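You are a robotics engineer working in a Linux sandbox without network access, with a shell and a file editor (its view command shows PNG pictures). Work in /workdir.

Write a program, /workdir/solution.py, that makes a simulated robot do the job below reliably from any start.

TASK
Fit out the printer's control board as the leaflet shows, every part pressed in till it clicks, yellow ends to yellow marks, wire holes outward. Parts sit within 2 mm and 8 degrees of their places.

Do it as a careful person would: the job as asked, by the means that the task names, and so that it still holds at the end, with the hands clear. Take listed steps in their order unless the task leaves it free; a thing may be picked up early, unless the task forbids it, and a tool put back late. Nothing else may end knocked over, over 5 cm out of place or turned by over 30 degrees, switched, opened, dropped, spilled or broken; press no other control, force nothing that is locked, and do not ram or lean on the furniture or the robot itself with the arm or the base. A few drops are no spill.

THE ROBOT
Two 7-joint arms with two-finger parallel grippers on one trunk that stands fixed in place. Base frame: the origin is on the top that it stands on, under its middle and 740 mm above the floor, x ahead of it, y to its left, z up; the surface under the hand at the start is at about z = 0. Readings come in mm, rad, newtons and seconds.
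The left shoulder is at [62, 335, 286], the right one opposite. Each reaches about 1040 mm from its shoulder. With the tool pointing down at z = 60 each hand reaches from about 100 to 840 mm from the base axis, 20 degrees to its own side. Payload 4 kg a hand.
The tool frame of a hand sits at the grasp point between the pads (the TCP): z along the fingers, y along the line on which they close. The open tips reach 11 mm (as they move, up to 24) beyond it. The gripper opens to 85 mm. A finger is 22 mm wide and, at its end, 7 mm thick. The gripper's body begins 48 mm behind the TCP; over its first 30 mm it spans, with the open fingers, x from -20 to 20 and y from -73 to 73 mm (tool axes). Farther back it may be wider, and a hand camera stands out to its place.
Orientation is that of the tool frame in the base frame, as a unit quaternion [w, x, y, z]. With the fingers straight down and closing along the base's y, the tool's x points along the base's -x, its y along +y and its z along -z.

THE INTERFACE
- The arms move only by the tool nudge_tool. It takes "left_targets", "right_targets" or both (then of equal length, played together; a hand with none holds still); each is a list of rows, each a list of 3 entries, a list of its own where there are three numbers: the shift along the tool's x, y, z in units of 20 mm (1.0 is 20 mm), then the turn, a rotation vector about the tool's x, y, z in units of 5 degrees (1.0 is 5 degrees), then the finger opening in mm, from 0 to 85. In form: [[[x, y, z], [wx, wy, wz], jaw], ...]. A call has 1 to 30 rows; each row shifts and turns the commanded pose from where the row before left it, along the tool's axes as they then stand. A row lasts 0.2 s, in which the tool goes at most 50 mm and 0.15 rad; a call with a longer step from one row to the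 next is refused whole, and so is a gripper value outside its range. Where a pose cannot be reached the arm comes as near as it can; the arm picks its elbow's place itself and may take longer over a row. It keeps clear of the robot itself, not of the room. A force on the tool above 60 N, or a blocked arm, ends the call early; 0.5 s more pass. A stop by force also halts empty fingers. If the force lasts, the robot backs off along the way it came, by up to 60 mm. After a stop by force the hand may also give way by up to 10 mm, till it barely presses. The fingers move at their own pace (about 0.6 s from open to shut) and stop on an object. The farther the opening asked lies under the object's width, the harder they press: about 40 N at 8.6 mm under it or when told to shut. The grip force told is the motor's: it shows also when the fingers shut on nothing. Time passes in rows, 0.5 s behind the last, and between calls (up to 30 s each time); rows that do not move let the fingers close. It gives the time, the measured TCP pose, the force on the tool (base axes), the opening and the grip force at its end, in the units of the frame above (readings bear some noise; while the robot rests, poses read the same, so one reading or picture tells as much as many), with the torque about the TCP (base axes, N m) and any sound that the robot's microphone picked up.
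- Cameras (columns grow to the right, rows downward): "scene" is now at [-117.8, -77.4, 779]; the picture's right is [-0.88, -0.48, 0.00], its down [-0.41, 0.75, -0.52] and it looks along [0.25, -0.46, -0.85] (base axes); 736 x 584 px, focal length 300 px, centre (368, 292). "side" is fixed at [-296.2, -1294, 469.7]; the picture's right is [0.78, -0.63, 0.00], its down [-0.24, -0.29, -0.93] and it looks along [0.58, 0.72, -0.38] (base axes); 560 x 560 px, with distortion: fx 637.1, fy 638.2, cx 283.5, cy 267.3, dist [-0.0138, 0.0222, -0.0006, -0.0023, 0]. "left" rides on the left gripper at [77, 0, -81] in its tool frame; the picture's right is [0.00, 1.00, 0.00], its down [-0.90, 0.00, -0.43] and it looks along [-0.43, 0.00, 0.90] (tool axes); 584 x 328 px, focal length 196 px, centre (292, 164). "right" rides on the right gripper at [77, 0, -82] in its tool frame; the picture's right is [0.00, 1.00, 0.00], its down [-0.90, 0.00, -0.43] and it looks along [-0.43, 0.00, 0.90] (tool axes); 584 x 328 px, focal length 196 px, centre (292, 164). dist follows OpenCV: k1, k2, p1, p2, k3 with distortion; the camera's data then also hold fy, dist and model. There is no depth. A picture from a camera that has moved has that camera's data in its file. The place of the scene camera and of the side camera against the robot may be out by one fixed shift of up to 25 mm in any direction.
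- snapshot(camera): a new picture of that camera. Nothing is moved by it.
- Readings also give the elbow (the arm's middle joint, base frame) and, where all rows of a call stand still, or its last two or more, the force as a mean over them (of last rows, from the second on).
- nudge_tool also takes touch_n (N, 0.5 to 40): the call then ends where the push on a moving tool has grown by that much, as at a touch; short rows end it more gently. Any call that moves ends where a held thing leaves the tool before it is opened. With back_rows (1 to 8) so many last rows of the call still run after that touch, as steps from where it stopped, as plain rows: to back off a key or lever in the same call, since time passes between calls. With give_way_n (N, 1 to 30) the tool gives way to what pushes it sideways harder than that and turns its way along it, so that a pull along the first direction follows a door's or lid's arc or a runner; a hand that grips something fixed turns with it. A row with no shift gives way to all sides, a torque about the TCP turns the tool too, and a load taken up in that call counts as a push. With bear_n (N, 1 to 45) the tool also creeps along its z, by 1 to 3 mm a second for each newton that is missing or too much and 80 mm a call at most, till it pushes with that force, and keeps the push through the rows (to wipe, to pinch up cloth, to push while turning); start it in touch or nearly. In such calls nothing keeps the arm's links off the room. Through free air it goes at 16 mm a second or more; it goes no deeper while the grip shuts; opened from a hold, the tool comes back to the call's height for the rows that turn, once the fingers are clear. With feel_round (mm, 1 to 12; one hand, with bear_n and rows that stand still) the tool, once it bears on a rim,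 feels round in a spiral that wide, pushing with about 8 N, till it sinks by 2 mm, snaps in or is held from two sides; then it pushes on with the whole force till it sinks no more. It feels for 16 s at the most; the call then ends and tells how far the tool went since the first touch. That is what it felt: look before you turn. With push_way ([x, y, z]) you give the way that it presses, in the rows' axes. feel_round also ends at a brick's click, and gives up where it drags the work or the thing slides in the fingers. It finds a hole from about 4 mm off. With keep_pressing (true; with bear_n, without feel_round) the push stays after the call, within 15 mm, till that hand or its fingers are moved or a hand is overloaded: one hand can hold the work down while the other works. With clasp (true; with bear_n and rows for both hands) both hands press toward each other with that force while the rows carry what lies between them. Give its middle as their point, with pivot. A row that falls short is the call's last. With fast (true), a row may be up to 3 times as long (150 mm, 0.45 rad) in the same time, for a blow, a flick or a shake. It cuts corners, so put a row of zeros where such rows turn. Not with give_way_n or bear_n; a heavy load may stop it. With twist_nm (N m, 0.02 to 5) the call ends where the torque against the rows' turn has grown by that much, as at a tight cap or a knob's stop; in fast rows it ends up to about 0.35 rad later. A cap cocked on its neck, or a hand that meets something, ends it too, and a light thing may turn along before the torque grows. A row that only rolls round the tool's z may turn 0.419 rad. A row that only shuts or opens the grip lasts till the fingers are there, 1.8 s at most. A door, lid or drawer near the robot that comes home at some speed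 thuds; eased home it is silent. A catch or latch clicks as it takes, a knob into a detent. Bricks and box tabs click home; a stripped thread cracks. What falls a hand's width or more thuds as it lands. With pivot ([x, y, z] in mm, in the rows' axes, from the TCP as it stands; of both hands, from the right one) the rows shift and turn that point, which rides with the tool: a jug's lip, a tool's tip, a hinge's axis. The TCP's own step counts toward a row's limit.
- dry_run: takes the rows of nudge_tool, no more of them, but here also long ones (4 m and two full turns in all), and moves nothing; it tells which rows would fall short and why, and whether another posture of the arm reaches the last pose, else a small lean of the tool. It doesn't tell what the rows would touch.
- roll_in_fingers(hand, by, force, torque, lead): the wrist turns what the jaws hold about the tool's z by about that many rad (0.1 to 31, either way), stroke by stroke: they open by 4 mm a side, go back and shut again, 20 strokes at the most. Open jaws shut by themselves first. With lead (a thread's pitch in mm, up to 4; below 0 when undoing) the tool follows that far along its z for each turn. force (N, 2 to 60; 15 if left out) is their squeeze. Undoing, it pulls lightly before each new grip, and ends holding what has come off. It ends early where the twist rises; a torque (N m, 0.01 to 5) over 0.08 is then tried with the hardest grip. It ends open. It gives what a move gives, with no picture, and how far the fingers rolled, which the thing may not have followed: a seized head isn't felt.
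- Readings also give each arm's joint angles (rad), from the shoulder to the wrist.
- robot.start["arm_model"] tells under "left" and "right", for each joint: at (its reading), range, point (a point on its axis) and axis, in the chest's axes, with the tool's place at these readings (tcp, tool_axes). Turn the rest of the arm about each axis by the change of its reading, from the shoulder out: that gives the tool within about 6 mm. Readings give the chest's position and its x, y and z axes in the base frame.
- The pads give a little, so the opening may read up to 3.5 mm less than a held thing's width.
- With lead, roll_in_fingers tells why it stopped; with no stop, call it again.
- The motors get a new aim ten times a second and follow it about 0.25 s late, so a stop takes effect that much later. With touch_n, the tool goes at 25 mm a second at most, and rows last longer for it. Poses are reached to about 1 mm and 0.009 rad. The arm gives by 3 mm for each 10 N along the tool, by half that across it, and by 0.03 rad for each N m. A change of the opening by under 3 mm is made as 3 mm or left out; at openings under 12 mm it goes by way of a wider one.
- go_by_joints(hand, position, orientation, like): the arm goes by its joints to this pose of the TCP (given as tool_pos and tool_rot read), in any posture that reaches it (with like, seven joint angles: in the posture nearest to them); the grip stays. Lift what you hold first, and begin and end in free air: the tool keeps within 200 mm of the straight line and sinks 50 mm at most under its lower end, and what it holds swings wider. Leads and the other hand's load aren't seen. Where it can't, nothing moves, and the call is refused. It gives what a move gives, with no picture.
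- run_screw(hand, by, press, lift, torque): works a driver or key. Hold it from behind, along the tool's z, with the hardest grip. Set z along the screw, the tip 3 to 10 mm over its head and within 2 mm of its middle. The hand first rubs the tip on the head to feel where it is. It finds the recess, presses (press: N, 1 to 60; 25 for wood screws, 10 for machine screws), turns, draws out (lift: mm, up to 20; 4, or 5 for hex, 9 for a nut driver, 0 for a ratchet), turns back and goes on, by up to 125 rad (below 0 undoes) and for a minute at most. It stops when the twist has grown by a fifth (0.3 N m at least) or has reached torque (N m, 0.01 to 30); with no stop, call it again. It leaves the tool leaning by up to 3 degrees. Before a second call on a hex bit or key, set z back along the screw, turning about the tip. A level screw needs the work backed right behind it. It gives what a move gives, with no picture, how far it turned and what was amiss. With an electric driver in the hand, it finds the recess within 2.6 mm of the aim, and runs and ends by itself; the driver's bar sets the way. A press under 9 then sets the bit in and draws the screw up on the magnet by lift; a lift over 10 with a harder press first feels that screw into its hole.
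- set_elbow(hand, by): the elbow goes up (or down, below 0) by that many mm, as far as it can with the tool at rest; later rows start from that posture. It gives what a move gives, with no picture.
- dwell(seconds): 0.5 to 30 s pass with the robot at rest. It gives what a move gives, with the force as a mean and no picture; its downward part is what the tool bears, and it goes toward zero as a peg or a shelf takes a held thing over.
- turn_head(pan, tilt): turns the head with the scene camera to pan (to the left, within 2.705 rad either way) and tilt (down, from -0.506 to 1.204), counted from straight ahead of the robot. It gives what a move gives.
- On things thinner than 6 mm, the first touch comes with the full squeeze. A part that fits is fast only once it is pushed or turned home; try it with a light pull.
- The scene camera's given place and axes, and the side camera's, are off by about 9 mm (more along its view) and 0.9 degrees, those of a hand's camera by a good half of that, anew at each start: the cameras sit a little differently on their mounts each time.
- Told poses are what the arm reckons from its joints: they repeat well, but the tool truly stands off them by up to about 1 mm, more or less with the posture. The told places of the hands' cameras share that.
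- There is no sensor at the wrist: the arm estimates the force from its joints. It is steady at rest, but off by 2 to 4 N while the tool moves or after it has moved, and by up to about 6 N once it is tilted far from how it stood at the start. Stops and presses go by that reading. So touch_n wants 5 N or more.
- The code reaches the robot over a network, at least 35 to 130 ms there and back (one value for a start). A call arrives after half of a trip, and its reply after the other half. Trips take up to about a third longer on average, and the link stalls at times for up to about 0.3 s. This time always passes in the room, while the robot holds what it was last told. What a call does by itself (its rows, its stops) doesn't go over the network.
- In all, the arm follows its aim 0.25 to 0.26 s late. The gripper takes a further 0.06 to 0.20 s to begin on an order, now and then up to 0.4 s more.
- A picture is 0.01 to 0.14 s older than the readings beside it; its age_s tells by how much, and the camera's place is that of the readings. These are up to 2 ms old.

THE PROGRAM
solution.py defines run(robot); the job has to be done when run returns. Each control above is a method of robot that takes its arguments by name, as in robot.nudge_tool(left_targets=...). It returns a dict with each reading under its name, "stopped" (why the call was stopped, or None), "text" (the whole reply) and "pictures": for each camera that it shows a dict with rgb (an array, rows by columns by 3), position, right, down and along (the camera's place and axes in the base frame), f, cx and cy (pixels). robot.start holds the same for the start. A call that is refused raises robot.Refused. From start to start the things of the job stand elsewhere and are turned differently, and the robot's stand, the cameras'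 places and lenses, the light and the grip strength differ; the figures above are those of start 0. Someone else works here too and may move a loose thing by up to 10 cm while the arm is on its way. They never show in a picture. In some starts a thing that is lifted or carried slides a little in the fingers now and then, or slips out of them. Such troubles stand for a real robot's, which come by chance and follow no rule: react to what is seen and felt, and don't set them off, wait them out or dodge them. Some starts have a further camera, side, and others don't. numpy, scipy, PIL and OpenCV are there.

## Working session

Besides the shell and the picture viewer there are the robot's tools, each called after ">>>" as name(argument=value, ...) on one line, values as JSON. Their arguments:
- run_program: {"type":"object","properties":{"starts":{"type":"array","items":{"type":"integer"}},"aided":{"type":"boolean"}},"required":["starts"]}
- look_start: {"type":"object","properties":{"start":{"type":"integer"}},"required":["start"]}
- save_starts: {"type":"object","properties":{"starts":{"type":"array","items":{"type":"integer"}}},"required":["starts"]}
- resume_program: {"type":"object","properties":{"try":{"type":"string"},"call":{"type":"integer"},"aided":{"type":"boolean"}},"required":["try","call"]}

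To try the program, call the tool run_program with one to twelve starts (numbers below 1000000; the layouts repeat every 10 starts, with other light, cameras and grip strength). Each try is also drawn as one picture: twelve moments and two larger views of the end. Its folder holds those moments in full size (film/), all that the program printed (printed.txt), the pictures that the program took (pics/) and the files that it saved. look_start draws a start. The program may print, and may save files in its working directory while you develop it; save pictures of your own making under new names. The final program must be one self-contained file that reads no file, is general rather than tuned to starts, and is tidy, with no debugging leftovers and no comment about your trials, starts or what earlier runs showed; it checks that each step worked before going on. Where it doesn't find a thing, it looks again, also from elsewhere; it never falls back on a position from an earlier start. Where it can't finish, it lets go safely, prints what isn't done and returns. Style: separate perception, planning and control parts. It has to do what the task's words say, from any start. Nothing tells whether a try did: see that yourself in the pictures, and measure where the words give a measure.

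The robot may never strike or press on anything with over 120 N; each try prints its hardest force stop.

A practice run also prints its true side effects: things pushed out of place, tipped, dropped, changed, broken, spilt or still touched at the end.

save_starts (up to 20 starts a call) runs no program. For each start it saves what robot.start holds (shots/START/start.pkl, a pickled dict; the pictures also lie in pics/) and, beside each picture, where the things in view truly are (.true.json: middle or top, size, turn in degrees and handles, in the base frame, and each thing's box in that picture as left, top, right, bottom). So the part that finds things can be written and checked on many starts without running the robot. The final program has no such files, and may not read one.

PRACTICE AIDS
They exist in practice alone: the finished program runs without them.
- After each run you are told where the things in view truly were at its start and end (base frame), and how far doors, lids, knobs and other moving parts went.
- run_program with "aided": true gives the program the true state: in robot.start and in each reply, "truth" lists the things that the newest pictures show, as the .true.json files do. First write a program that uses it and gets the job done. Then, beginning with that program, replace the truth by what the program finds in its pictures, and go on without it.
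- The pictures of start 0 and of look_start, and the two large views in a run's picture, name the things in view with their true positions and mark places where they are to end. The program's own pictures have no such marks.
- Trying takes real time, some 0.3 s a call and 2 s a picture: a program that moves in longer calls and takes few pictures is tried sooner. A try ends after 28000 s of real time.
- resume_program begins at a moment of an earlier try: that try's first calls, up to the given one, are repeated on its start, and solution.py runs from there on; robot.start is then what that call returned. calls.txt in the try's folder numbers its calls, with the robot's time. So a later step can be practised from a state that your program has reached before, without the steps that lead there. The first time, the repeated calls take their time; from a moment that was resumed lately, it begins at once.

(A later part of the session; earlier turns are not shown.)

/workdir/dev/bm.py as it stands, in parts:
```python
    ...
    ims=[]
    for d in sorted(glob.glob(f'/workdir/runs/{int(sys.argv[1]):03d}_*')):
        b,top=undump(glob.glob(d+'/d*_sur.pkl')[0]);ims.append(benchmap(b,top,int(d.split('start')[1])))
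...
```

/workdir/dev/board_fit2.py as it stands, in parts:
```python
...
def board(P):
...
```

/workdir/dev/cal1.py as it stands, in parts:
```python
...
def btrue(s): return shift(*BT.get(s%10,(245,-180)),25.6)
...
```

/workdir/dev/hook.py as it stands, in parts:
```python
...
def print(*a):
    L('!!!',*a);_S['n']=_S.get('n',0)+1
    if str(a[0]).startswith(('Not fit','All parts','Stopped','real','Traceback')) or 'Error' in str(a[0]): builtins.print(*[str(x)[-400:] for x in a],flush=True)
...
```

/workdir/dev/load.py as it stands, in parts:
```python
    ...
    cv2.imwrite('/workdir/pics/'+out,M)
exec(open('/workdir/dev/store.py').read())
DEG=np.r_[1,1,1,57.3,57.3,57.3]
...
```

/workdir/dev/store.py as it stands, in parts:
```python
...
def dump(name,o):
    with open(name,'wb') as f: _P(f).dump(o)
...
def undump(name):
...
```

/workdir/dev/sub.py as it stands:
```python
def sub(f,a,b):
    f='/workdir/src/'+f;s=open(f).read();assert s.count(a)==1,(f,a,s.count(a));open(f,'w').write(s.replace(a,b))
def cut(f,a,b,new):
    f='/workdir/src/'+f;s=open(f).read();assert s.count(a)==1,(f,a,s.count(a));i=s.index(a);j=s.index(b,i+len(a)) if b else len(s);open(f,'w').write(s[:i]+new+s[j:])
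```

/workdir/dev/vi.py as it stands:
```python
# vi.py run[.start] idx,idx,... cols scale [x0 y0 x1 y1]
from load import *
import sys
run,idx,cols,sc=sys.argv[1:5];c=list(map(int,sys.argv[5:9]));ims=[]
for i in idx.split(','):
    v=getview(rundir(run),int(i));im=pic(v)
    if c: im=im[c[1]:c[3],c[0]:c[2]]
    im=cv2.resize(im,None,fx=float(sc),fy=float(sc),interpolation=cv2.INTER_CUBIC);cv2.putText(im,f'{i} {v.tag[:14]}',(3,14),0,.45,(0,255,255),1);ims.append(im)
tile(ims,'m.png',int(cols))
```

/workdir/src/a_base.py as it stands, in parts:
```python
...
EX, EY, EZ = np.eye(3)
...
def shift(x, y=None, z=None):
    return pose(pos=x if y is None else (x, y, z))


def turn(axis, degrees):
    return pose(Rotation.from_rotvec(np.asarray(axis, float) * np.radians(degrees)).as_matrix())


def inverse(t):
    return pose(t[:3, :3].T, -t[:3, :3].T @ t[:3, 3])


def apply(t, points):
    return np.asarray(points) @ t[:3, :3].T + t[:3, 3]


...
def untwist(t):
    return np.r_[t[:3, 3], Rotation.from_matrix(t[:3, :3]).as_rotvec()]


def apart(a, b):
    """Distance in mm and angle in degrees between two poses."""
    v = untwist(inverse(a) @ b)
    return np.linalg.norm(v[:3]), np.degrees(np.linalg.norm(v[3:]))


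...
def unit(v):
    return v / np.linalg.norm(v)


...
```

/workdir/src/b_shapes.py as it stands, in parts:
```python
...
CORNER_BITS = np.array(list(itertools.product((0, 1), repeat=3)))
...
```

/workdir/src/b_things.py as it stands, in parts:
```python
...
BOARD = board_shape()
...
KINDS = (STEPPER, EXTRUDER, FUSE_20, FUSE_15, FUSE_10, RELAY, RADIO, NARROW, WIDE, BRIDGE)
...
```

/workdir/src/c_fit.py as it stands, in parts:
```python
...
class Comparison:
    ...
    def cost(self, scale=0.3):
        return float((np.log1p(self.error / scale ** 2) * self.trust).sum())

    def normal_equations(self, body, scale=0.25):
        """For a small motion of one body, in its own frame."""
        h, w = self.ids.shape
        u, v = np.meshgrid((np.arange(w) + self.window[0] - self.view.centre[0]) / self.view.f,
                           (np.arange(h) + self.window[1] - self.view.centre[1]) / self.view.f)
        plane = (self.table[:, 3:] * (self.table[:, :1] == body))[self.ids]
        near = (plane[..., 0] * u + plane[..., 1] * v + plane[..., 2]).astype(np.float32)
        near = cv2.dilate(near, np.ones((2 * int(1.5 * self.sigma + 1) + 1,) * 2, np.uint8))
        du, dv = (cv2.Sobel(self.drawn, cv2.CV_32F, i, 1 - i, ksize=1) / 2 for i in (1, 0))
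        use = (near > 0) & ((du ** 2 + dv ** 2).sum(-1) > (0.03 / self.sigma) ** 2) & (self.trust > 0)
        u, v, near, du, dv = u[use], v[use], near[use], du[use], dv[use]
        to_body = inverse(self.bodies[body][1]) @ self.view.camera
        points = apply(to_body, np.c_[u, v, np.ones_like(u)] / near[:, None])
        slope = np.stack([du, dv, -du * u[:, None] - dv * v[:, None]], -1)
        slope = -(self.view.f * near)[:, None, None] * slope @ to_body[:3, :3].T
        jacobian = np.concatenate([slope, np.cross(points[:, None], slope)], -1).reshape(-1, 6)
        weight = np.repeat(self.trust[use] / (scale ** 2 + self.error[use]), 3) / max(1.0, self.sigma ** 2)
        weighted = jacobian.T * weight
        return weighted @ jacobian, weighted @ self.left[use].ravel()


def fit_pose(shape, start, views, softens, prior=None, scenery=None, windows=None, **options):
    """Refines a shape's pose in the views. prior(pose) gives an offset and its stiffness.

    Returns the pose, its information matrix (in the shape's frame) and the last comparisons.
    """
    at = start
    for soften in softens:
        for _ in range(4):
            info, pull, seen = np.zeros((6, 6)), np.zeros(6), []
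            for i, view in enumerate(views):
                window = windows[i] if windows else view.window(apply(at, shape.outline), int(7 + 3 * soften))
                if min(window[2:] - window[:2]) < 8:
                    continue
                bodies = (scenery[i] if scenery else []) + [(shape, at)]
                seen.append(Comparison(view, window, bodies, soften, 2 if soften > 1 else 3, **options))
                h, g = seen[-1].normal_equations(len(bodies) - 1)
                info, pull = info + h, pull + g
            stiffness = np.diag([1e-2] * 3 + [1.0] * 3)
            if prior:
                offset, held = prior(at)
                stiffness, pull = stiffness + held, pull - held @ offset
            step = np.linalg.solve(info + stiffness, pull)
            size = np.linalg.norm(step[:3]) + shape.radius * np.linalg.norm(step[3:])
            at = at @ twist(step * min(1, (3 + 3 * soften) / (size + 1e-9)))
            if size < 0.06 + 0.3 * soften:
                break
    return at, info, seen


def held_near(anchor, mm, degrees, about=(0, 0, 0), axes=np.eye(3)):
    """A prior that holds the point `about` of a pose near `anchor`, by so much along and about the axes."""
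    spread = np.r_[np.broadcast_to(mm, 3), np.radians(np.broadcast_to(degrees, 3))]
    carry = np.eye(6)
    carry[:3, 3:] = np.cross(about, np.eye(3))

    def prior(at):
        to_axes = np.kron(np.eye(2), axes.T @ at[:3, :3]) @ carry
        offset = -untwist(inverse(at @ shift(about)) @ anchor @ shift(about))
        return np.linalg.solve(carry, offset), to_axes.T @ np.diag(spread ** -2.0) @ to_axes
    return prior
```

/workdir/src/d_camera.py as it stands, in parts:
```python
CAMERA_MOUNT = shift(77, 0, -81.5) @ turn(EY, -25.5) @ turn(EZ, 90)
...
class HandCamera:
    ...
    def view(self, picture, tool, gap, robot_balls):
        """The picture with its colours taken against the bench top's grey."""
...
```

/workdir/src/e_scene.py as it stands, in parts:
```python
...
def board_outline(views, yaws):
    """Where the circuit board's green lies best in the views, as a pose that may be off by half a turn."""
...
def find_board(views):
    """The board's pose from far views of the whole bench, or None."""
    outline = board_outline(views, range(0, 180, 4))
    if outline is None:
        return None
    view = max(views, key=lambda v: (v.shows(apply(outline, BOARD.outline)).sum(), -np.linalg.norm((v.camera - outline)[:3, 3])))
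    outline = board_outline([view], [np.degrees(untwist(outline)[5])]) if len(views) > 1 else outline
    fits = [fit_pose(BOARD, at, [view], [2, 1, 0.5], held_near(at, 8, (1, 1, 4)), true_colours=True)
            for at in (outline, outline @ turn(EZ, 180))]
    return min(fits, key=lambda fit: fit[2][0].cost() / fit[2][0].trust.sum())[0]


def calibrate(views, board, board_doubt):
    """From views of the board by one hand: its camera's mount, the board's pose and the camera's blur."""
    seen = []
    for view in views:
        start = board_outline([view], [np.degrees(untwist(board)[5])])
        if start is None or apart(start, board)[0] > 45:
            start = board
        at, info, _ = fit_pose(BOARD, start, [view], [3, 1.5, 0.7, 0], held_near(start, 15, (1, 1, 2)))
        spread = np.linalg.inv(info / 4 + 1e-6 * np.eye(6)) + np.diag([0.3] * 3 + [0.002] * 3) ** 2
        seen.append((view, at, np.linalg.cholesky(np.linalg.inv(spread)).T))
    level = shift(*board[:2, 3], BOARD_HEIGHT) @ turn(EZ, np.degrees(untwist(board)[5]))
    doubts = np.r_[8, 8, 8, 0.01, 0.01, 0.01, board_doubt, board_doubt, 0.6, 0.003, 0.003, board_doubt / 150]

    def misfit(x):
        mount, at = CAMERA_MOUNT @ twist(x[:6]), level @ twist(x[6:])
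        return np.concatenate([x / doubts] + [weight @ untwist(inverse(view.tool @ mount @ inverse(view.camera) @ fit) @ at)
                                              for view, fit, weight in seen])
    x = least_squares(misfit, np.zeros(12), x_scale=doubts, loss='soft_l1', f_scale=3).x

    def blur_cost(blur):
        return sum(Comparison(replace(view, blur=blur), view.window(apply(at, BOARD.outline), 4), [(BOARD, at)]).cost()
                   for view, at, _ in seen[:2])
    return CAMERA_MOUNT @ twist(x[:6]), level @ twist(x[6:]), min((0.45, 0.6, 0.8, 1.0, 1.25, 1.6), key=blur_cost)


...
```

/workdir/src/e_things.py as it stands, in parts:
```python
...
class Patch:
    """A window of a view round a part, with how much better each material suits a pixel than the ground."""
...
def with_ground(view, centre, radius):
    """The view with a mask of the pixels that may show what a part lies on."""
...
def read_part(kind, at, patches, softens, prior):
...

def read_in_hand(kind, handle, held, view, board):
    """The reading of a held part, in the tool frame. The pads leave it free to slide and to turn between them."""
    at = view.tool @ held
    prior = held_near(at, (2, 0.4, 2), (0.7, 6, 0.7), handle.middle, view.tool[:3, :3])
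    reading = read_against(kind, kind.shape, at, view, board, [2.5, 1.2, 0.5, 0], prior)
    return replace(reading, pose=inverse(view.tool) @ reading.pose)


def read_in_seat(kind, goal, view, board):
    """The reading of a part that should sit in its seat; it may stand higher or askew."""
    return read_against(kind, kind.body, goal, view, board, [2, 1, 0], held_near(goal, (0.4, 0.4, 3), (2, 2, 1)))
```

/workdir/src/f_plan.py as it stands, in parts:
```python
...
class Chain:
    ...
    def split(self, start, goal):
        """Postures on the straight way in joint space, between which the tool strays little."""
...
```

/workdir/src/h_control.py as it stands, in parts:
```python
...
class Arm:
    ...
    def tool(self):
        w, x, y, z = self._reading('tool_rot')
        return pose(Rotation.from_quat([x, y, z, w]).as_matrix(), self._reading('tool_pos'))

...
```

View /workdir/pics/m.png

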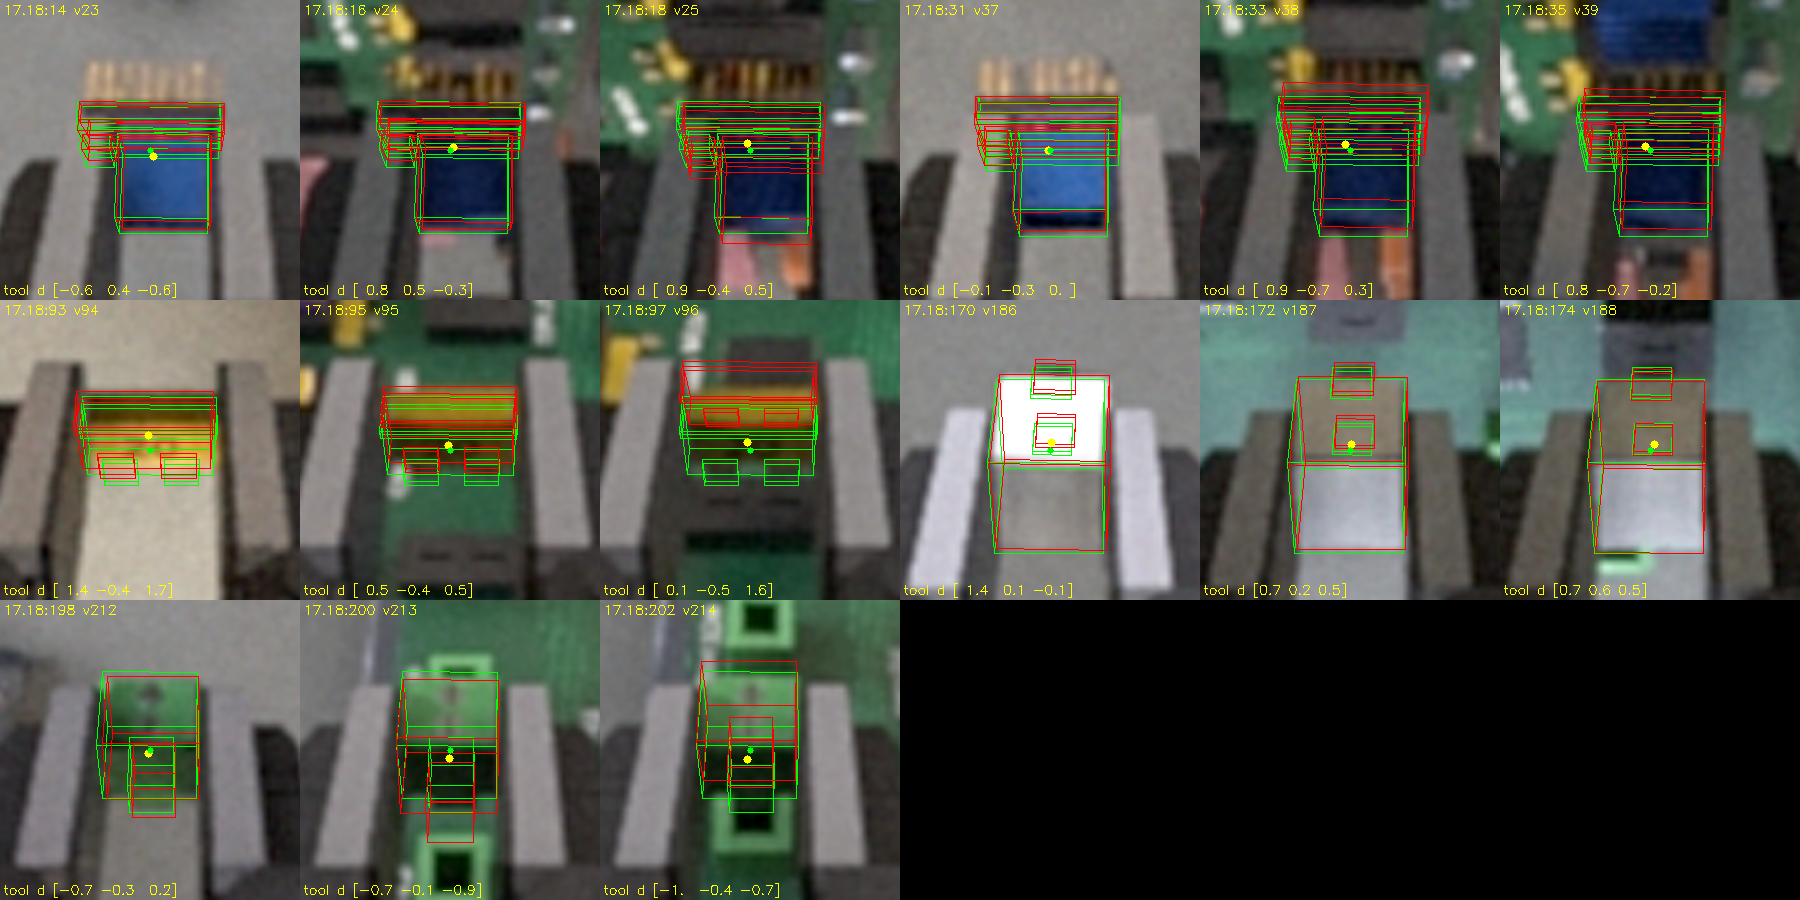

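```bash
cd /workdir && cat dev/sub.py && cat > /tmp/e1.py <<'E'
import sys;sys.path.insert(0,'/workdir/dev')
from sub import *
sub('c_fit','''def fit_pose(shape, start,''','''def about_point(point):
    """Takes a small motion of a pose to the shift of one of its points and the turn."""
    carry = np.eye(6)
    carry[:3, 3:] = np.cross(point, np.eye(3))
    return carry


def least_doubt(shape, at, view):
    """The covariance that one view leaves of a pose however sharp it is: widest along the line of sight."""
    middle = shape.outline.mean(0)
    sight = apply(inverse(at), view.camera[:3, 3]) - middle
    doubt = np.diag([0.002 * np.linalg.norm(sight)] * 3 + [0.35 / shape.radius] * 3) ** 2
    doubt[:3, :3] += np.outer(sight, sight) * (0.25 / shape.radius) ** 2
    back = about_point(-middle)
    return back @ doubt @ back.T


def fit_pose(shape, start,''')
sub('c_fit','''                info, pull = info + h, pull + g
''','''                damping = np.linalg.inv(np.eye(6) + h @ least_doubt(shape, at, view))
                info, pull = info + damping @ h, pull + damping @ g
''')
sub('c_fit','''    carry = np.eye(6)
    carry[:3, 3:] = np.cross(about, np.eye(3))

    def prior''','''    carry = about_point(about)

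    def prior''')
E
python3 /tmp/e1.py; cat dev/t_rec.py; cat dev/cal1.py
```

```text
def sub(f,a,b):
    f='/workdir/src/'+f;s=open(f).read();assert s.count(a)==1,(f,a,s.count(a));open(f,'w').write(s.replace(a,b))
def cut(f,a,b,new):
    f='/workdir/src/'+f;s=open(f).read();assert s.count(a)==1,(f,a,s.count(a));i=s.index(a);j=s.index(b,i+len(a)) if b else len(s);open(f,'w').write(s[:i]+new+s[j:])
# t_rec.py RUN [name filter] [new]  -> regression over recognise dumps
from load import *
import sys,re
from multiprocessing import Pool
NAMES={STEPPER:'stepper',EXTRUDER:'extruder',FUSE_20:'blade',FUSE_15:'blade',FUSE_10:'blade',RELAY:'plug-in',RADIO:'radio',NARROW:'narrow',WIDE:'wide',BRIDGE:'fan'}
def judge(r,truths):
    c=apply(r.pose,r.kind.middle);t=min(truths,key=lambda t:np.linalg.norm(np.array(t['centre'])-c))
    d=np.array(t['centre'])-c;tilt=np.degrees(np.arccos(r.pose[2,2].clip(-1,1)))
    yaw=np.degrees(np.arctan2(r.pose[1,1],r.pose[0,1])) if r.kind is not BRIDGE else 0
    return t,d,tilt,(t['yaw']-yaw+180)%360-180
def one(a):
    f,new=a;(blobs,kinds,levels,leaning),R=undump(f);t0=time.time()
    if new: R=recognise(blobs,kinds,levels,leaning)
    truths=[t for b in blobs for t in (b.view.truth or []) if 'yaw' in t]
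    if not truths: return None
    t,d,tilt,dy=judge(R[0],truths)
    ok=t['name'].startswith(NAMES[R[0].kind]) and np.linalg.norm(d)<2.4 and abs(tilt-t.get('tilt',0))<12
    riv=[r for r in R[1:] if r.kind is not R[0].kind or not same_pose(R[0].kind,r.pose,R[0].pose)]
    return f.split('start')[1].replace('/d',':')[:-8],ok,t['name'],d,tilt,t.get('tilt'),dy,R[0].explained,(riv[0].cost/R[0].cost if riv else 9),len(blobs),leaning,time.time()-t0,R[0].kind.name,abs(R[0].pose[2,1])
if __name__=='__main__':
    run=int(sys.argv[1]);flt=sys.argv[2] if len(sys.argv)>2 else '';new=len(sys.argv)>3;F=[]
    for d in sorted(glob.glob(f'/workdir/runs/{run:03d}_*')):
        for l in open(d+'/log.txt'):
            if l.startswith('  REC') and re.search(flt,l.split('TRUE')[-1]):
                if 'TRUE' in l and np.abs(np.array(re.findall(r'-?[\d.]+',re.search(r' d\[(.*?)\]',l)[1]),float)).max()>9: continue
                F.append((f'{d}/{l.split()[1]}.pkl',new))
    with Pool(2) as p: O=[o for o in p.map(one,F,1) if o]
    pickle.dump(O,open('/tmp/rec.pkl','wb'))
    for o in O:
        if not o[1] or os.environ.get('ALL'): print(o[0],'ok ' if o[1] else 'BAD',o[2][:8],o[12][:5],o[3].round(1),f'tilt {o[4]:.0f}/{o[5]} dy {o[6]:.0f} expl {o[7]:.2f} riv {o[8]:.2f} n{o[9]}','lean'*o[10])
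    print(sum(o[1] for o in O),'of',len(O),'time',np.mean([o[11] for o in O]))
from load import *
import sys
BT={0:(245,-480),1:(195,-530),5:(195,-530),6:(195,-530),2:(245,-280)}
def btrue(s): return shift(*BT.get(s%10,(245,-180)),25.6)
if __name__=='__main__':
  for spec in sys.argv[1].split(','):
    r,n=spec.split(':');(views,board,doubt),(mount,b,blur)=dd(r,n);B=btrue(int(r.split('.')[1]));print(spec,untwist(inverse(CAMERA_MOUNT)@mount)*DEG,untwist(inverse(B)@b)*DEG,blur);cs=[]
    for v in views:
        v.camera,v.blur=v.tool@mount,blur
        at,info,c=fit_pose(BOARD,b,[v],[3,1.5,.7,0,0],held_near(b,15,(3,3,3)));cs+=c
        e=untwist(inverse(b)@at);sd=np.sqrt(np.diag(np.linalg.inv(info)))
        print(v.n,'cam',(v.camera[:3,3]-b[:3,3]).round(0),'az',np.degrees(np.arctan2(v.tool[1,0],v.tool[0,0])).round(),'tilt',tilt_of(v.tool).round(),'res',e*DEG,'sd',sd*DEG,'cost',round(c[0].cost()/c[0].trust.sum(),2))
    show(cs,'m.png',size=230,cols=2)Traceback (most recent call last):
  File "/tmp/e1.py", line 3, in <module>
    sub('c_fit','''def fit_pose(shape, start,''','''def about_point(point):
    ~~~^^^^^^^^^^^^^^^^^^^^^^^^^^^^^^^^^^^^^^^^^^^^^^^^^^^^^^^^^^^^^^^^^^^^
        """Takes a small motion of a pose to the shift of one of its points and the turn."""
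        ^^^^^^^^^^^^^^^^^^^^^^^^^^^^^^^^^^^^^^^^^^^^^^^^^^^^^^^^^^^^^^^^^^^^^^^^^^^^^^^^^^^^
    ...<14 lines>...
    
    
    def fit_pose(shape, start,''')
    ^^^^^^^^^^^^^^^^^^^^^^^^^^^^^^
  File "/workdir/dev/sub.py", line 2, in sub
    f='/workdir/src/'+f;s=open(f).read();assert s.count(a)==1,(f,a,s.count(a));open(f,'w').write(s.replace(a,b))
                          ~~~~^^^
FileNotFoundError: [Errno 2] No such file or directory: '/workdir/src/c_fit'
```

```bash
cd /workdir && sed -i "s|f='/workdir/src/'+f;|f='/workdir/src/'+f.replace('.py','')+'.py';|" dev/sub.py && python3 /tmp/e1.py && cat > /tmp/e2.py <<'E'
import sys;sys.path.insert(0,'/workdir/dev')
from sub import *
sub('c_fit','''    def normal_equations(''','''    def mean_cost(self):
        return self.cost() / (self.trust.sum() + 1e-3)

    def normal_equations(''')
cut('e_scene','''    fits = [fit_pose(BOARD, at, [view], [2, 1, 0.5]''','''    level = shift(*board[:2, 3]''','''    fits = [fit_pose(BOARD, at, [view], [2, 1, 0.5], held_near(at, 8, (1, 1, 4)), true_colours=True)
            for at in (outline, outline @ turn(EZ, 180))]
    return min(fits, key=lambda fit: fit[2][0].mean_cost())[0]


def board_in_view(view, board):
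    """The best fit of the board to one view whose camera is not well known, and the weight that it deserves."""
    outline = board_outline([view], [np.degrees(untwist(board)[5])])
    starts = [board] + [outline] * (outline is not None and apart(outline, board)[0] < 45)
    rough = [fit_pose(BOARD, at, [view], [3, 1.5], held_near(at, 15, (1, 1, 2)), true_colours=True) for at in starts]
    at = min(rough, key=lambda fit: fit[2][0].mean_cost())[0]
    at, info, _ = fit_pose(BOARD, at, [view], [0.7, 0], held_near(at, 15, (1, 1, 2)))
    return at, np.linalg.cholesky(info / 2 + info.T / 2 + 1e-6 * np.eye(6)).T / 1.5


def calibrate(views, board, board_doubt):
    """From views of the board by one hand: its camera's mount, the board's pose and the camera's blur."""
    seen = [(view, *board_in_view(view, board)) for view in views]
''')
sub('e_scene','board_doubt, board_doubt, 0.6, 0.003, 0.003,','board_doubt, board_doubt, 0.15, 0.002, 0.002,')
sub('e_scene',"loss='soft_l1', f_scale=3","loss='cauchy', f_scale=4")
E
python3 /tmp/e2.py && cat > dev/t_cal.py <<'E'
from load import *
from cal1 import btrue
import sys,re
from multiprocessing import Pool
def one(a):
    s,f=a;(views,board,doubt),_=undump(f);B=btrue(s);out=[];t0=time.process_time()
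    if doubt<5: board=B
    for i in range(3):
        mount,b,blur=calibrate(views,board,doubt);board=b if doubt>5 else board
        views=[replace(v,camera=v.tool@mount,blur=blur) for v in views];out.append(untwist(inverse(CAMERA_MOUNT)@mount)*DEG)
    res=np.array([untwist(inverse(b)@board_in_view(v,b)[0])*DEG for v in views])
    return f'{s} {views[0].hand[0]} n{len(views)} d1 {abs(out[1]-out[0]).max():.1f} d2 {abs(out[2]-out[1]).max():.1f} mount {out[2].round(1)} board {(untwist(inverse(B)@b)*DEG).round(1)} res {abs(res).max(0).round(1)} {time.process_time()-t0:.0f}s',(s,views[0].hand,mount)
F=[]
for d in sorted(glob.glob(f'/workdir/runs/{int(sys.argv[1]):03d}_*')):
    F+=[(int(d.split('start')[1]),f) for f in sorted(glob.glob(d+'/d*_cal.pkl'))[::2]]
with Pool(2) as p: O=p.map(one,F,1)
for o in O: print(o[0])
pickle.dump([o[1] for o in O],open('/tmp/mounts.pkl','wb'))
E
cd dev; time python3 t_cal.py 17
```

```text
multiprocessing.pool.RemoteTraceback: 
"""
Traceback (most recent call last):
  File "/workdir/dev/t_cal.py", line 9, in one
    mount,b,blur=calibrate(views,board,doubt);board=b if doubt>5 else board
                 ~~~~~~~~~^^^^^^^^^^^^^^^^^^^
  File "/workdir/src/e_scene.py", line 114, in calibrate
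    seen = [(view, *board_in_view(view, board)) for view in views]
                    ~~~~~~~~~~~~~^^^^^^^^^^^^^
  File "/workdir/src/e_scene.py", line 105, in board_in_view
    starts = [board] + [outline] * (outline is not None and apart(outline, board)[0] < 45)
                       ~~~~~~~~~~^~~~~~~~~~~~~~~~~~~~~~~~~~~~~~~~~~~~~~~~~~~~~~~~~~~~~~~~~
TypeError: can't multiply sequence by non-int of type 'numpy.bool'
"""

The above exception was the direct cause of the following exception:

Traceback (most recent call last):
  File "/workdir/dev/t_cal.py", line 16, in <module>
    with Pool(2) as p: O=p.map(one,F,1)
                         ~~~~~^^^^^^^^^
TypeError: can't multiply sequence by non-int of type 'numpy.bool'

real	0m2.310s
user	0m2.473s
sys	0m0.642s
```

```bash
cd /workdir && python3 - <<'E'
import sys;sys.path.insert(0,'/workdir/dev')
from sub import *
sub('e_scene','starts = [board] + [outline] * (outline is not None and apart(outline, board)[0] < 45)','starts = [at for at in (board, outline) if at is not None and apart(at, board)[0] < 45]')
E
cd dev; time python3 t_cal.py 17
```

```text
10 r n6 d1 0.2 d2 0.0 mount [-3.4  1.6 11.3  0.3 -0.2 -0.1] board [ 0.5 -0.5  0.  -0.   0.1  0. ] res [0.3 0.5 0.5 0.3 0.3 0.1] 32s
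10 l n6 d1 0.1 d2 0.0 mount [ 4.6  3.1 -5.2 -0.1  0.2  0.1] board [ 0.2 -0.2 -0.   0.   0.   0. ] res [0.1 0.1 0.1 0.2 0.1 0. ] 25s
11 r n6 d1 0.0 d2 0.0 mount [-0.4  3.4  2.3 -0.3  0.1  0.2] board [ 0.2 -0.1  0.  -0.   0.2 -0.2] res [0.3 0.4 0.3 0.1 0.4 0.1] 34s
11 l n6 d1 0.1 d2 0.0 mount [-0.5  3.5 -3.   0.1 -0.3  0.2] board [-0.4 -0.4 -0.   0.1  0.  -0.2] res [0.7 0.4 1.  0.3 0.2 0.1] 25s
12 r n6 d1 0.5 d2 0.0 mount [ 4.3 -1.9  7.4  0.5 -0.7 -0.3] board [-0.3 -0.4  0.1  0.   0.   0.1] res [0.7 1.  0.5 0.3 0.3 0.1] 33s
12 l n6 d1 0.0 d2 0.0 mount [ 0.9 -0.2 -0.2  0.4  0.1 -0.2] board [-0.3  0.3 -0.   0.   0.1 -0. ] res [0.4 0.3 0.4 0.2 0.2 0.1] 33s
13 r n6 d1 0.1 d2 0.0 mount [ 5.3 -0.7 -2.1 -0.3  0.2 -0.1] board [0.2 0.1 0.  0.  0.1 0.3] res [0.2 0.1 0.1 0.2 0.2 0. ] 32s
13 l n6 d1 0.5 d2 0.0 mount [-1.1  2.   5.5 -0.6 -0.2  0.2] board [-0.1 -0.1  0.   0.  -0.1 -0.1] res [0.3 0.1 0.2 0.2 0.2 0.1] 38s
14 r n6 d1 0.0 d2 0.0 mount [ 1.  -4.9 -1.6  0.6 -0.3  0.1] board [-0.1 -0.1  0.   0.  -0.  -0.1] res [0.3 0.2 0.4 0.3 0.3 0.1] 30s
14 l n6 d1 0.1 d2 0.0 mount [ 1.6  0.4  2.2 -0.   0.2  0.6] board [0.4 0.3 0.  0.  0.  0. ] res [0.7 0.4 0.5 0.1 0.2 0.1] 33s
15 r n6 d1 0.0 d2 0.0 mount [-0.6  0.6  7.1 -0.2 -0.5 -0. ] board [ 0.3  0.  -0.  -0.  -0.  -0.1] res [0.3 0.2 0.2 0.1 0.2 0. ] 34s
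15 l n6 d1 0.1 d2 0.0 mount [ 0.9 -5.7  2.6  0.3  0.3  0.1] board [-0.2  0.  -0.   0.   0.   0.1] res [0.7 0.4 1.  0.2 0.2 0.2] 28s
16 r n6 d1 3.3 d2 0.0 mount [  5.6 -11.   16.6  -0.5   0.2  -0.4] board [ 0.1  0.1  0.   0.   0.  -0. ] res [0.2 0.3 0.3 0.1 0.2 0. ] 35s
16 l n6 d1 0.1 d2 0.0 mount [-0.9  1.8 12.5 -0.2 -0.3 -0. ] board [-0.1 -0.   0.   0.   0.  -0.1] res [0.3 0.1 0.5 0.2 0.2 0.1] 28s
17 r n6 d1 0.2 d2 0.0 mount [ 5.8  2.4 -1.3 -0.7 -0.  -0. ] board [ 0.7  1.  -0.  -0.   0.   0.4] res [0.5 0.9 0.5 0.2 0.3 0. ] 28s
17 l n6 d1 0.4 d2 0.0 mount [  0.9  -0.1 -12.5  -0.1  -0.5   0.2] board [-0.4 -0.5  0.1 -0.   0.1  0. ] res [0.6 0.8 0.5 0.2 0.2 0.1] 38s
18 r n6 d1 0.1 d2 0.0 mount [  4.9  -2.7 -11.9   0.1   0.3  -0.3] board [0.6 0.  0.  0.  0.1 0.3] res [0.3 1.  0.8 0.4 0.5 0. ] 27s
18 l n6 d1 0.1 d2 0.0 mount [ 1.5  0.1 -1.  -0.2 -0.  -0.2] board [ 0.4 -1.   0.  -0.  -0.1 -0.1] res [0.2 0.6 0.6 0.6 0.3 0.2] 36s
19 r n6 d1 0.1 d2 0.0 mount [-2.6 -0.2  3.9  0.2  0.5  0.2] board [ 0.3  0.2 -0.   0.1  0.1 -0. ] res [0.2 0.3 1.1 0.5 0.8 0.1] 29s
19 l n6 d1 0.0 d2 0.0 mount [-0.9 -3.5  0.1  0.4  0.5  0.5] board [-1.1  0.6  0.   0.1  0.1 -0.1] res [0.4 0.2 0.5 0.2 0.3 0.1] 35s
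real	5m38.005s
user	10m16.823s
sys	0m18.999s
```

```bash
cd /workdir && python3 - <<'E'
import sys;sys.path.insert(0,'/workdir/dev')
from sub import *
cut('e_things','def read_in_hand(','def read_in_seat','''def read_in_hand(kind, handle, held, view):
    """The reading of a held part over bare ground, in the tool frame. It may have slid and turned between the pads."""
    at, axes = view.tool @ held, view.tool[:3, :3]
    pivot = apply(at, handle.middle)
    patch = Patch(with_ground(view, pivot, kind.shape.radius), apply(at, kind.shape.outline + 7 * (2 * CORNER_BITS - 1)))

    def read(start, mm, degrees):
        prior = held_near(start, (mm, 0.4, mm), (0.7, degrees, 0.7), handle.middle, axes)
        return read_part(kind, start, [patch], [1.3, 0.6, 0], prior)
    slides = np.arange(-9, 9.1, 0.5)[:, None] * unit(np.cross(axes[:, 1], pivot - view.camera[:3, 3]))
    rough = []
    for degrees in range(-40, 41, 8):
        turned = shift(pivot) @ turn(axes[:, 1], degrees) @ shift(-pivot) @ at
        scores = patch.scores(kind.shape, turned, slides)
        rough.append((scores.max(), shift(slides[scores.argmax()]) @ turned))
    kept = read(at, 0.7, 1.5)
    slid = min((read(start, 2, 6) for start in (at, max(rough, key=lambda guess: guess[0])[1])), key=lambda r: r.cost)
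    reading = slid if slid.cost < 0.8 * kept.cost else kept
    global DBG; DBG = kept, slid
    return replace(reading, pose=inverse(view.tool) @ reading.pose)


''')
E
cat > dev/t_hand.py <<'E'
from load import *
import sys,re
from multiprocessing import Pool
def one(f):
    a,R=undump(f);kind,handle,held,v=a[:4];r=read_in_hand(kind,handle,held,v);kept,slid=DBG
    def dev(r):
        p=inverse(v.tool)@r.pose;d=apply(p,kind.middle)-apply(held,kind.middle);s=unit(apply(held,kind.middle)-(inverse(v.tool)@v.camera)[:3,3])
        return np.r_[d@unit(np.cross(EY,s)),d[1],d@s,untwist(p@inverse(held))[4]*57.3]
    c=apply(v.tool@held,kind.middle);t=min(v.truth,key=lambda t:np.linalg.norm(np.array(t['centre'])-c)) if v.truth else None
    s=unit(c-v.camera[:3,3]);td=(np.array(t['centre'])-c) if t else np.zeros(3)
    return f.split('start')[1].replace('/d',':')[:-9],kind.name,dev(kept),dev(slid),slid.cost/kept.cost,kept.explained,slid.explained,np.r_[td@unit(np.cross(v.tool[:3,1],s)),td@s],(r.pose,f)
F=[]
for d in sorted(glob.glob(f'/workdir/runs/{int(sys.argv[1]):03d}_*')):
    tag=''
    for l in open(d+'/log.txt'):
        if l.startswith('   view'): tag=l
        if l.startswith('  HAND') and sys.argv[2] in tag: F.append(f'{d}/{l.split()[1]}.pkl')
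with Pool(2) as p: O=p.map(one,F,1)
pickle.dump(O,open('/tmp/hand.pkl','wb'))
for o in O:
    if o[4]<0.85 or o[5]<0.3: print(o[0],o[1][:7],'kept',o[2].round(1),'slid',o[3].round(1),f'{o[4]:.2f} ex {o[5]:.2f} {o[6]:.2f} true',o[7].round(1))
for k in KINDS:
    A=np.array([np.r_[o[2],o[4],o[5]] for o in O if o[1]==k.name])
    if len(A): print(k.name[:8],len(A),'med',np.median(A,0).round(2),'mad',(1.48*np.median(abs(A-np.median(A,0)),0)).round(2))
E
cd dev; time python3 t_hand.py 17 '_lift<_insert'
```

```text
multiprocessing.pool.RemoteTraceback: 
"""
Traceback (most recent call last):
  File "/workdir/dev/t_hand.py", line 5, in one
    a,R=undump(f);kind,handle,held,v=a[:4];r=read_in_hand(kind,handle,held,v);kept,slid=DBG
                                                                                        ^^^
NameError: name 'DBG' is not defined. Did you mean: 'DEG'?
"""

The above exception was the direct cause of the following exception:

Traceback (most recent call last):
  File "/workdir/dev/t_hand.py", line 18, in <module>
    with Pool(2) as p: O=p.map(one,F,1)
                         ~~~~~^^^^^^^^^
NameError: name 'DBG' is not defined

real	0m12.410s
user	0m22.800s
sys	0m0.531s
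```

```bash
cd /workdir/dev; sed -i "s/kept,slid=DBG/kept,slid=read_in_hand.__globals__['DBG']/" t_hand.py; time python3 t_hand.py 17 '_lift<_insert' | cut -c1-150
```

```text
10:038 stepper kept [ 1.1 -0.4  0.2  1.7] slid [ 1.3 -0.4  0.6  4.1] 0.81 ex 0.84 0.87 true [0.9 1.4]
10:181 10 A fu kept [-0.  -0.1  0.2 -2. ] slid [  0.1  -0.1   0.6 -10.4] 0.93 ex 0.19 0.25 true [0.  0.2]
10:213 radio m kept [ 0.6 -0.3 -0.   2.4] slid [ 0.8 -0.3 -0.4  7.5] 0.95 ex 0.29 0.30 true [ 0.4 -0.1]
10:235 narrow  kept [-0.1 -0.1  0.2 -1.6] slid [-0.  -0.2 -0.  24.2] 0.76 ex 0.72 0.78 true [ 0.7 -0.2]
11:140 15 A fu kept [ 0.2 -0.3 -0.   1.4] slid [ 0.3 -0.4 -0.1  8. ] 0.95 ex 0.08 0.13 true [-0.5 -2.4]
12:020 stepper kept [-0.6  0.5  0.1  0.4] slid [-0.4  0.5  0.8  3.5] 0.84 ex 0.79 0.83 true [-0.6  0.7]
12:150 relay kept [-0.7  0.   0.5 -1.1] slid [-0.9 -0.   3.3 -3. ] 0.94 ex 0.28 0.32 true [-3.  -4.1]
12:171 relay kept [-0.3 -0.1  0.2 -1.1] slid [ 6.8 -0.1 -0.6 18.3] 0.83 ex 0.02 0.23 true [-0.5 -3. ]
12:189 relay kept [ 1.3 -0.   0.5  0.9] slid [ 3.2 -0.   1.8 -1.5] 0.89 ex -0.20 -0.16 true [-0.3 -2.3]
13:030 stepper kept [ 0.9  0.3  0.1 -0.5] slid [1.5 0.2 1.  2.6] 0.72 ex 0.75 0.82 true [ 0.7 -0.8]
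13:087 stepper kept [ 1.5 -0.   0.   3.2] slid [ 5.6  0.1 -3.3 38.6] 0.79 ex 0.74 0.67 true [  5.5 -18.3]
13:267 relay kept [-0.7  0.2 -0.1 -0.2] slid [-1.3  0.1 -1.3 17.9] 0.75 ex -0.07 0.21 true [-0.2 -1. ]
15:126 15 A fu kept [-0.3  0.2  0.3 -1.8] slid [-0.3  0.3  1.2 -6.2] 0.97 ex 0.24 0.27 true [-0.9 -1.7]
15:218 relay kept [-0.6  0.1  0.3 -1.6] slid [-1.   0.1  2.  -4.2] 1.00 ex 0.15 0.15 true [-3.8 -6.6]
17:008 stepper kept [ 1.2 -0.1 -0.2  1. ] slid [ 2.6 -0.2 -0.3  2.6] 0.57 ex 0.69 0.83 true [-0.5 -2.2]
17:174 radio m kept [ 1.1  0.3 -0.2 -0.3] slid [ 1.5  0.3 -0.2 -0.8] 0.77 ex 0.60 0.71 true [ 2.4 -3. ]
17:203 wide te kept [ 0.2 -0.1  0.  -0.5] slid [  2.4  -0.   -0.5 -35.5] 1.00 ex 0.14 0.09 true [-1.6 -1.1]
19:196 relay kept [-2.2 -0.2 -0.1 -1.1] slid [-10.6  -0.    1.   35.3] 0.38 ex -2.89 -0.43 true [-0.2 -1.1]
19:242 narrow  kept [-0.4  0.4 -0.1  1.3] slid [-0.6  0.3 -0.   2.3] 0.84 ex 0.95 0.96 true [-0.2 -0.1]
stepper  34 med [ 0.49 -0.04  0.08  0.91  0.97  0.79] mad [0.37 0.17 0.13 1.13 0.04 0.07]
extruder 10 med [ 0.15 -0.05  0.13  0.1   0.98  0.73] mad [0.26 0.14 0.14 1.02 0.03 0.13]
20 A fus 9 med [-0.12 -0.05  0.01 -0.02  0.98  0.67] mad [0.46 0.15 0.21 0.76 0.03 0.07]
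15 A fus 11 med [ 0.07  0.04  0.1  -0.06  0.97  0.7 ] mad [0.33 0.07 0.12 0.81 0.03 0.15]
10 A fus 9 med [-0.01  0.08  0.2   0.23  0.94  0.74] mad [0.2  0.18 0.18 0.74 0.07 0.09]
relay 12 med [-0.16 -0.01  0.08 -0.22  0.92  0.36] mad [0.76 0.11 0.43 1.3  0.1  0.49]
radio mo 9 med [ 0.16  0.03  0.05 -0.32  0.98  0.53] mad [0.52 0.34 0.24 1.06 0.02 0.15]
narrow t 17 med [-0.22  0.1   0.05 -0.    0.96  0.84] mad [0.33 0.2  0.17 0.6  0.04 0.11]
wide ter 17 med [ 0.06 -0.04  0.01 -0.05  0.97  0.85] mad [0.39 0.09 0.14 1.07 0.02 0.05]
fan brid 6 med [-0.07 -0.04  0.01  0.05  1.    0.65] mad [0.1  0.26 0.08 0.23 0.   0.11]
real	0m12.797s
user	0m23.576s
sys	0m0.461s
```

```bash
cd /workdir; for f in $(grep -l "'pop'" runs/017_*/log.txt); do echo $f; grep -B3 -A1 "'heard': 'pop'" $f | cut -c1-140; done; cd dev; python3 vi.py 17.11 266,267 2 1.5
```

```text
runs/017_start11/log.txt
  PRESS [ 0.3  0.  -6.5] 0.2deg snap None
   final [ 1.  -0.  -3.  -0.1 -0.2 -0.2]
    #1204 2387 nu2 r [ 198.5 -600.1   63.6] F [-0.3  0.3  0.2] g 22.0    open_to<_release
    #1205 2390 nu5 r [ 201.9 -600.5   87.8] F [ 0.8  0.  -0.9] g 22.4   {'heard': 'pop'} _release<_r
   view 267 _insert<carry_out
runs/017_start12/log.txt
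   height -2.5 at [ 1.  -8.2  3.5 -3.7 -0.  -0.5]
    #275 615 nu2 r [ 284.  -240.3   68. ] F [ 0.1  0.5 15.9] g 13.3    _insert<carry_out
    #276 616 nu3 r [ 283.8 -237.2   69.8] F [ 1.3 -8.2  0.2] g 12.8    settle_at<_insert
    #277 617 nu1 r [ 285.5 -227.5   74.9] F [ 0.6 -0.6 -0.8] g 12.8   {'heard': 'pop'} settle_at<_insert
    #278 617 nu1 r [ 284.  -232.2   74.9] F [ 1.4  0.8 -1. ] g 12.8    settle_at<_insert
runs/017_start13/log.txt
    #189 412 nu2 r [ 287.4 -125.5   71. ] F [-1.8 -3.2  0.4] g 13.1    settle_at<_insert
    #190 413 nu1 r [ 285.2 -128.6   73.9] F [-0.2  1.8 -0.2] g 13.1    settle_at<_insert
    #191 414 nu1 r [ 284.7 -130.4   73.1] F [0.1 2.2 0.3] g 13.1    settle_at<_insert
    #192 431 nu4 r [ 278.8 -133.8   66.1] F [ 1.6 -1.4  6.4] g 12.7 {'bear_n': 34.0, 'feel_round': 6}  {'the right tool went since the first
  PRESS [-5.9 -3.4 -7. ] 0.8deg pop None
runs/017_start17/log.txt
    #1903 3839 nu2 r [ 283.5 -175.2   90.4] F [ 0.1  0.1 -1.9] g 32.0    settle_at<_insert
    #1904 3840 nu1 r [ 283.3 -173.6   91.5] F [-0.2 -0.4 -3.3] g 32.0    settle_at<_insert
    #1905 3840 nu1 r [ 283.5 -175.1   90.3] F [1.5 0.9 0. ] g 32.0    settle_at<_insert
    #1906 3858 nu4 r [ 282.3 -170.3   82.9] F [5.6 2.8 9.1] g 32.0 {'bear_n': 34.0, 'feel_round': 6}  {'the right tool went since the first 
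  PRESS [-1.2  4.8 -7.4] 1.5deg pop None
```

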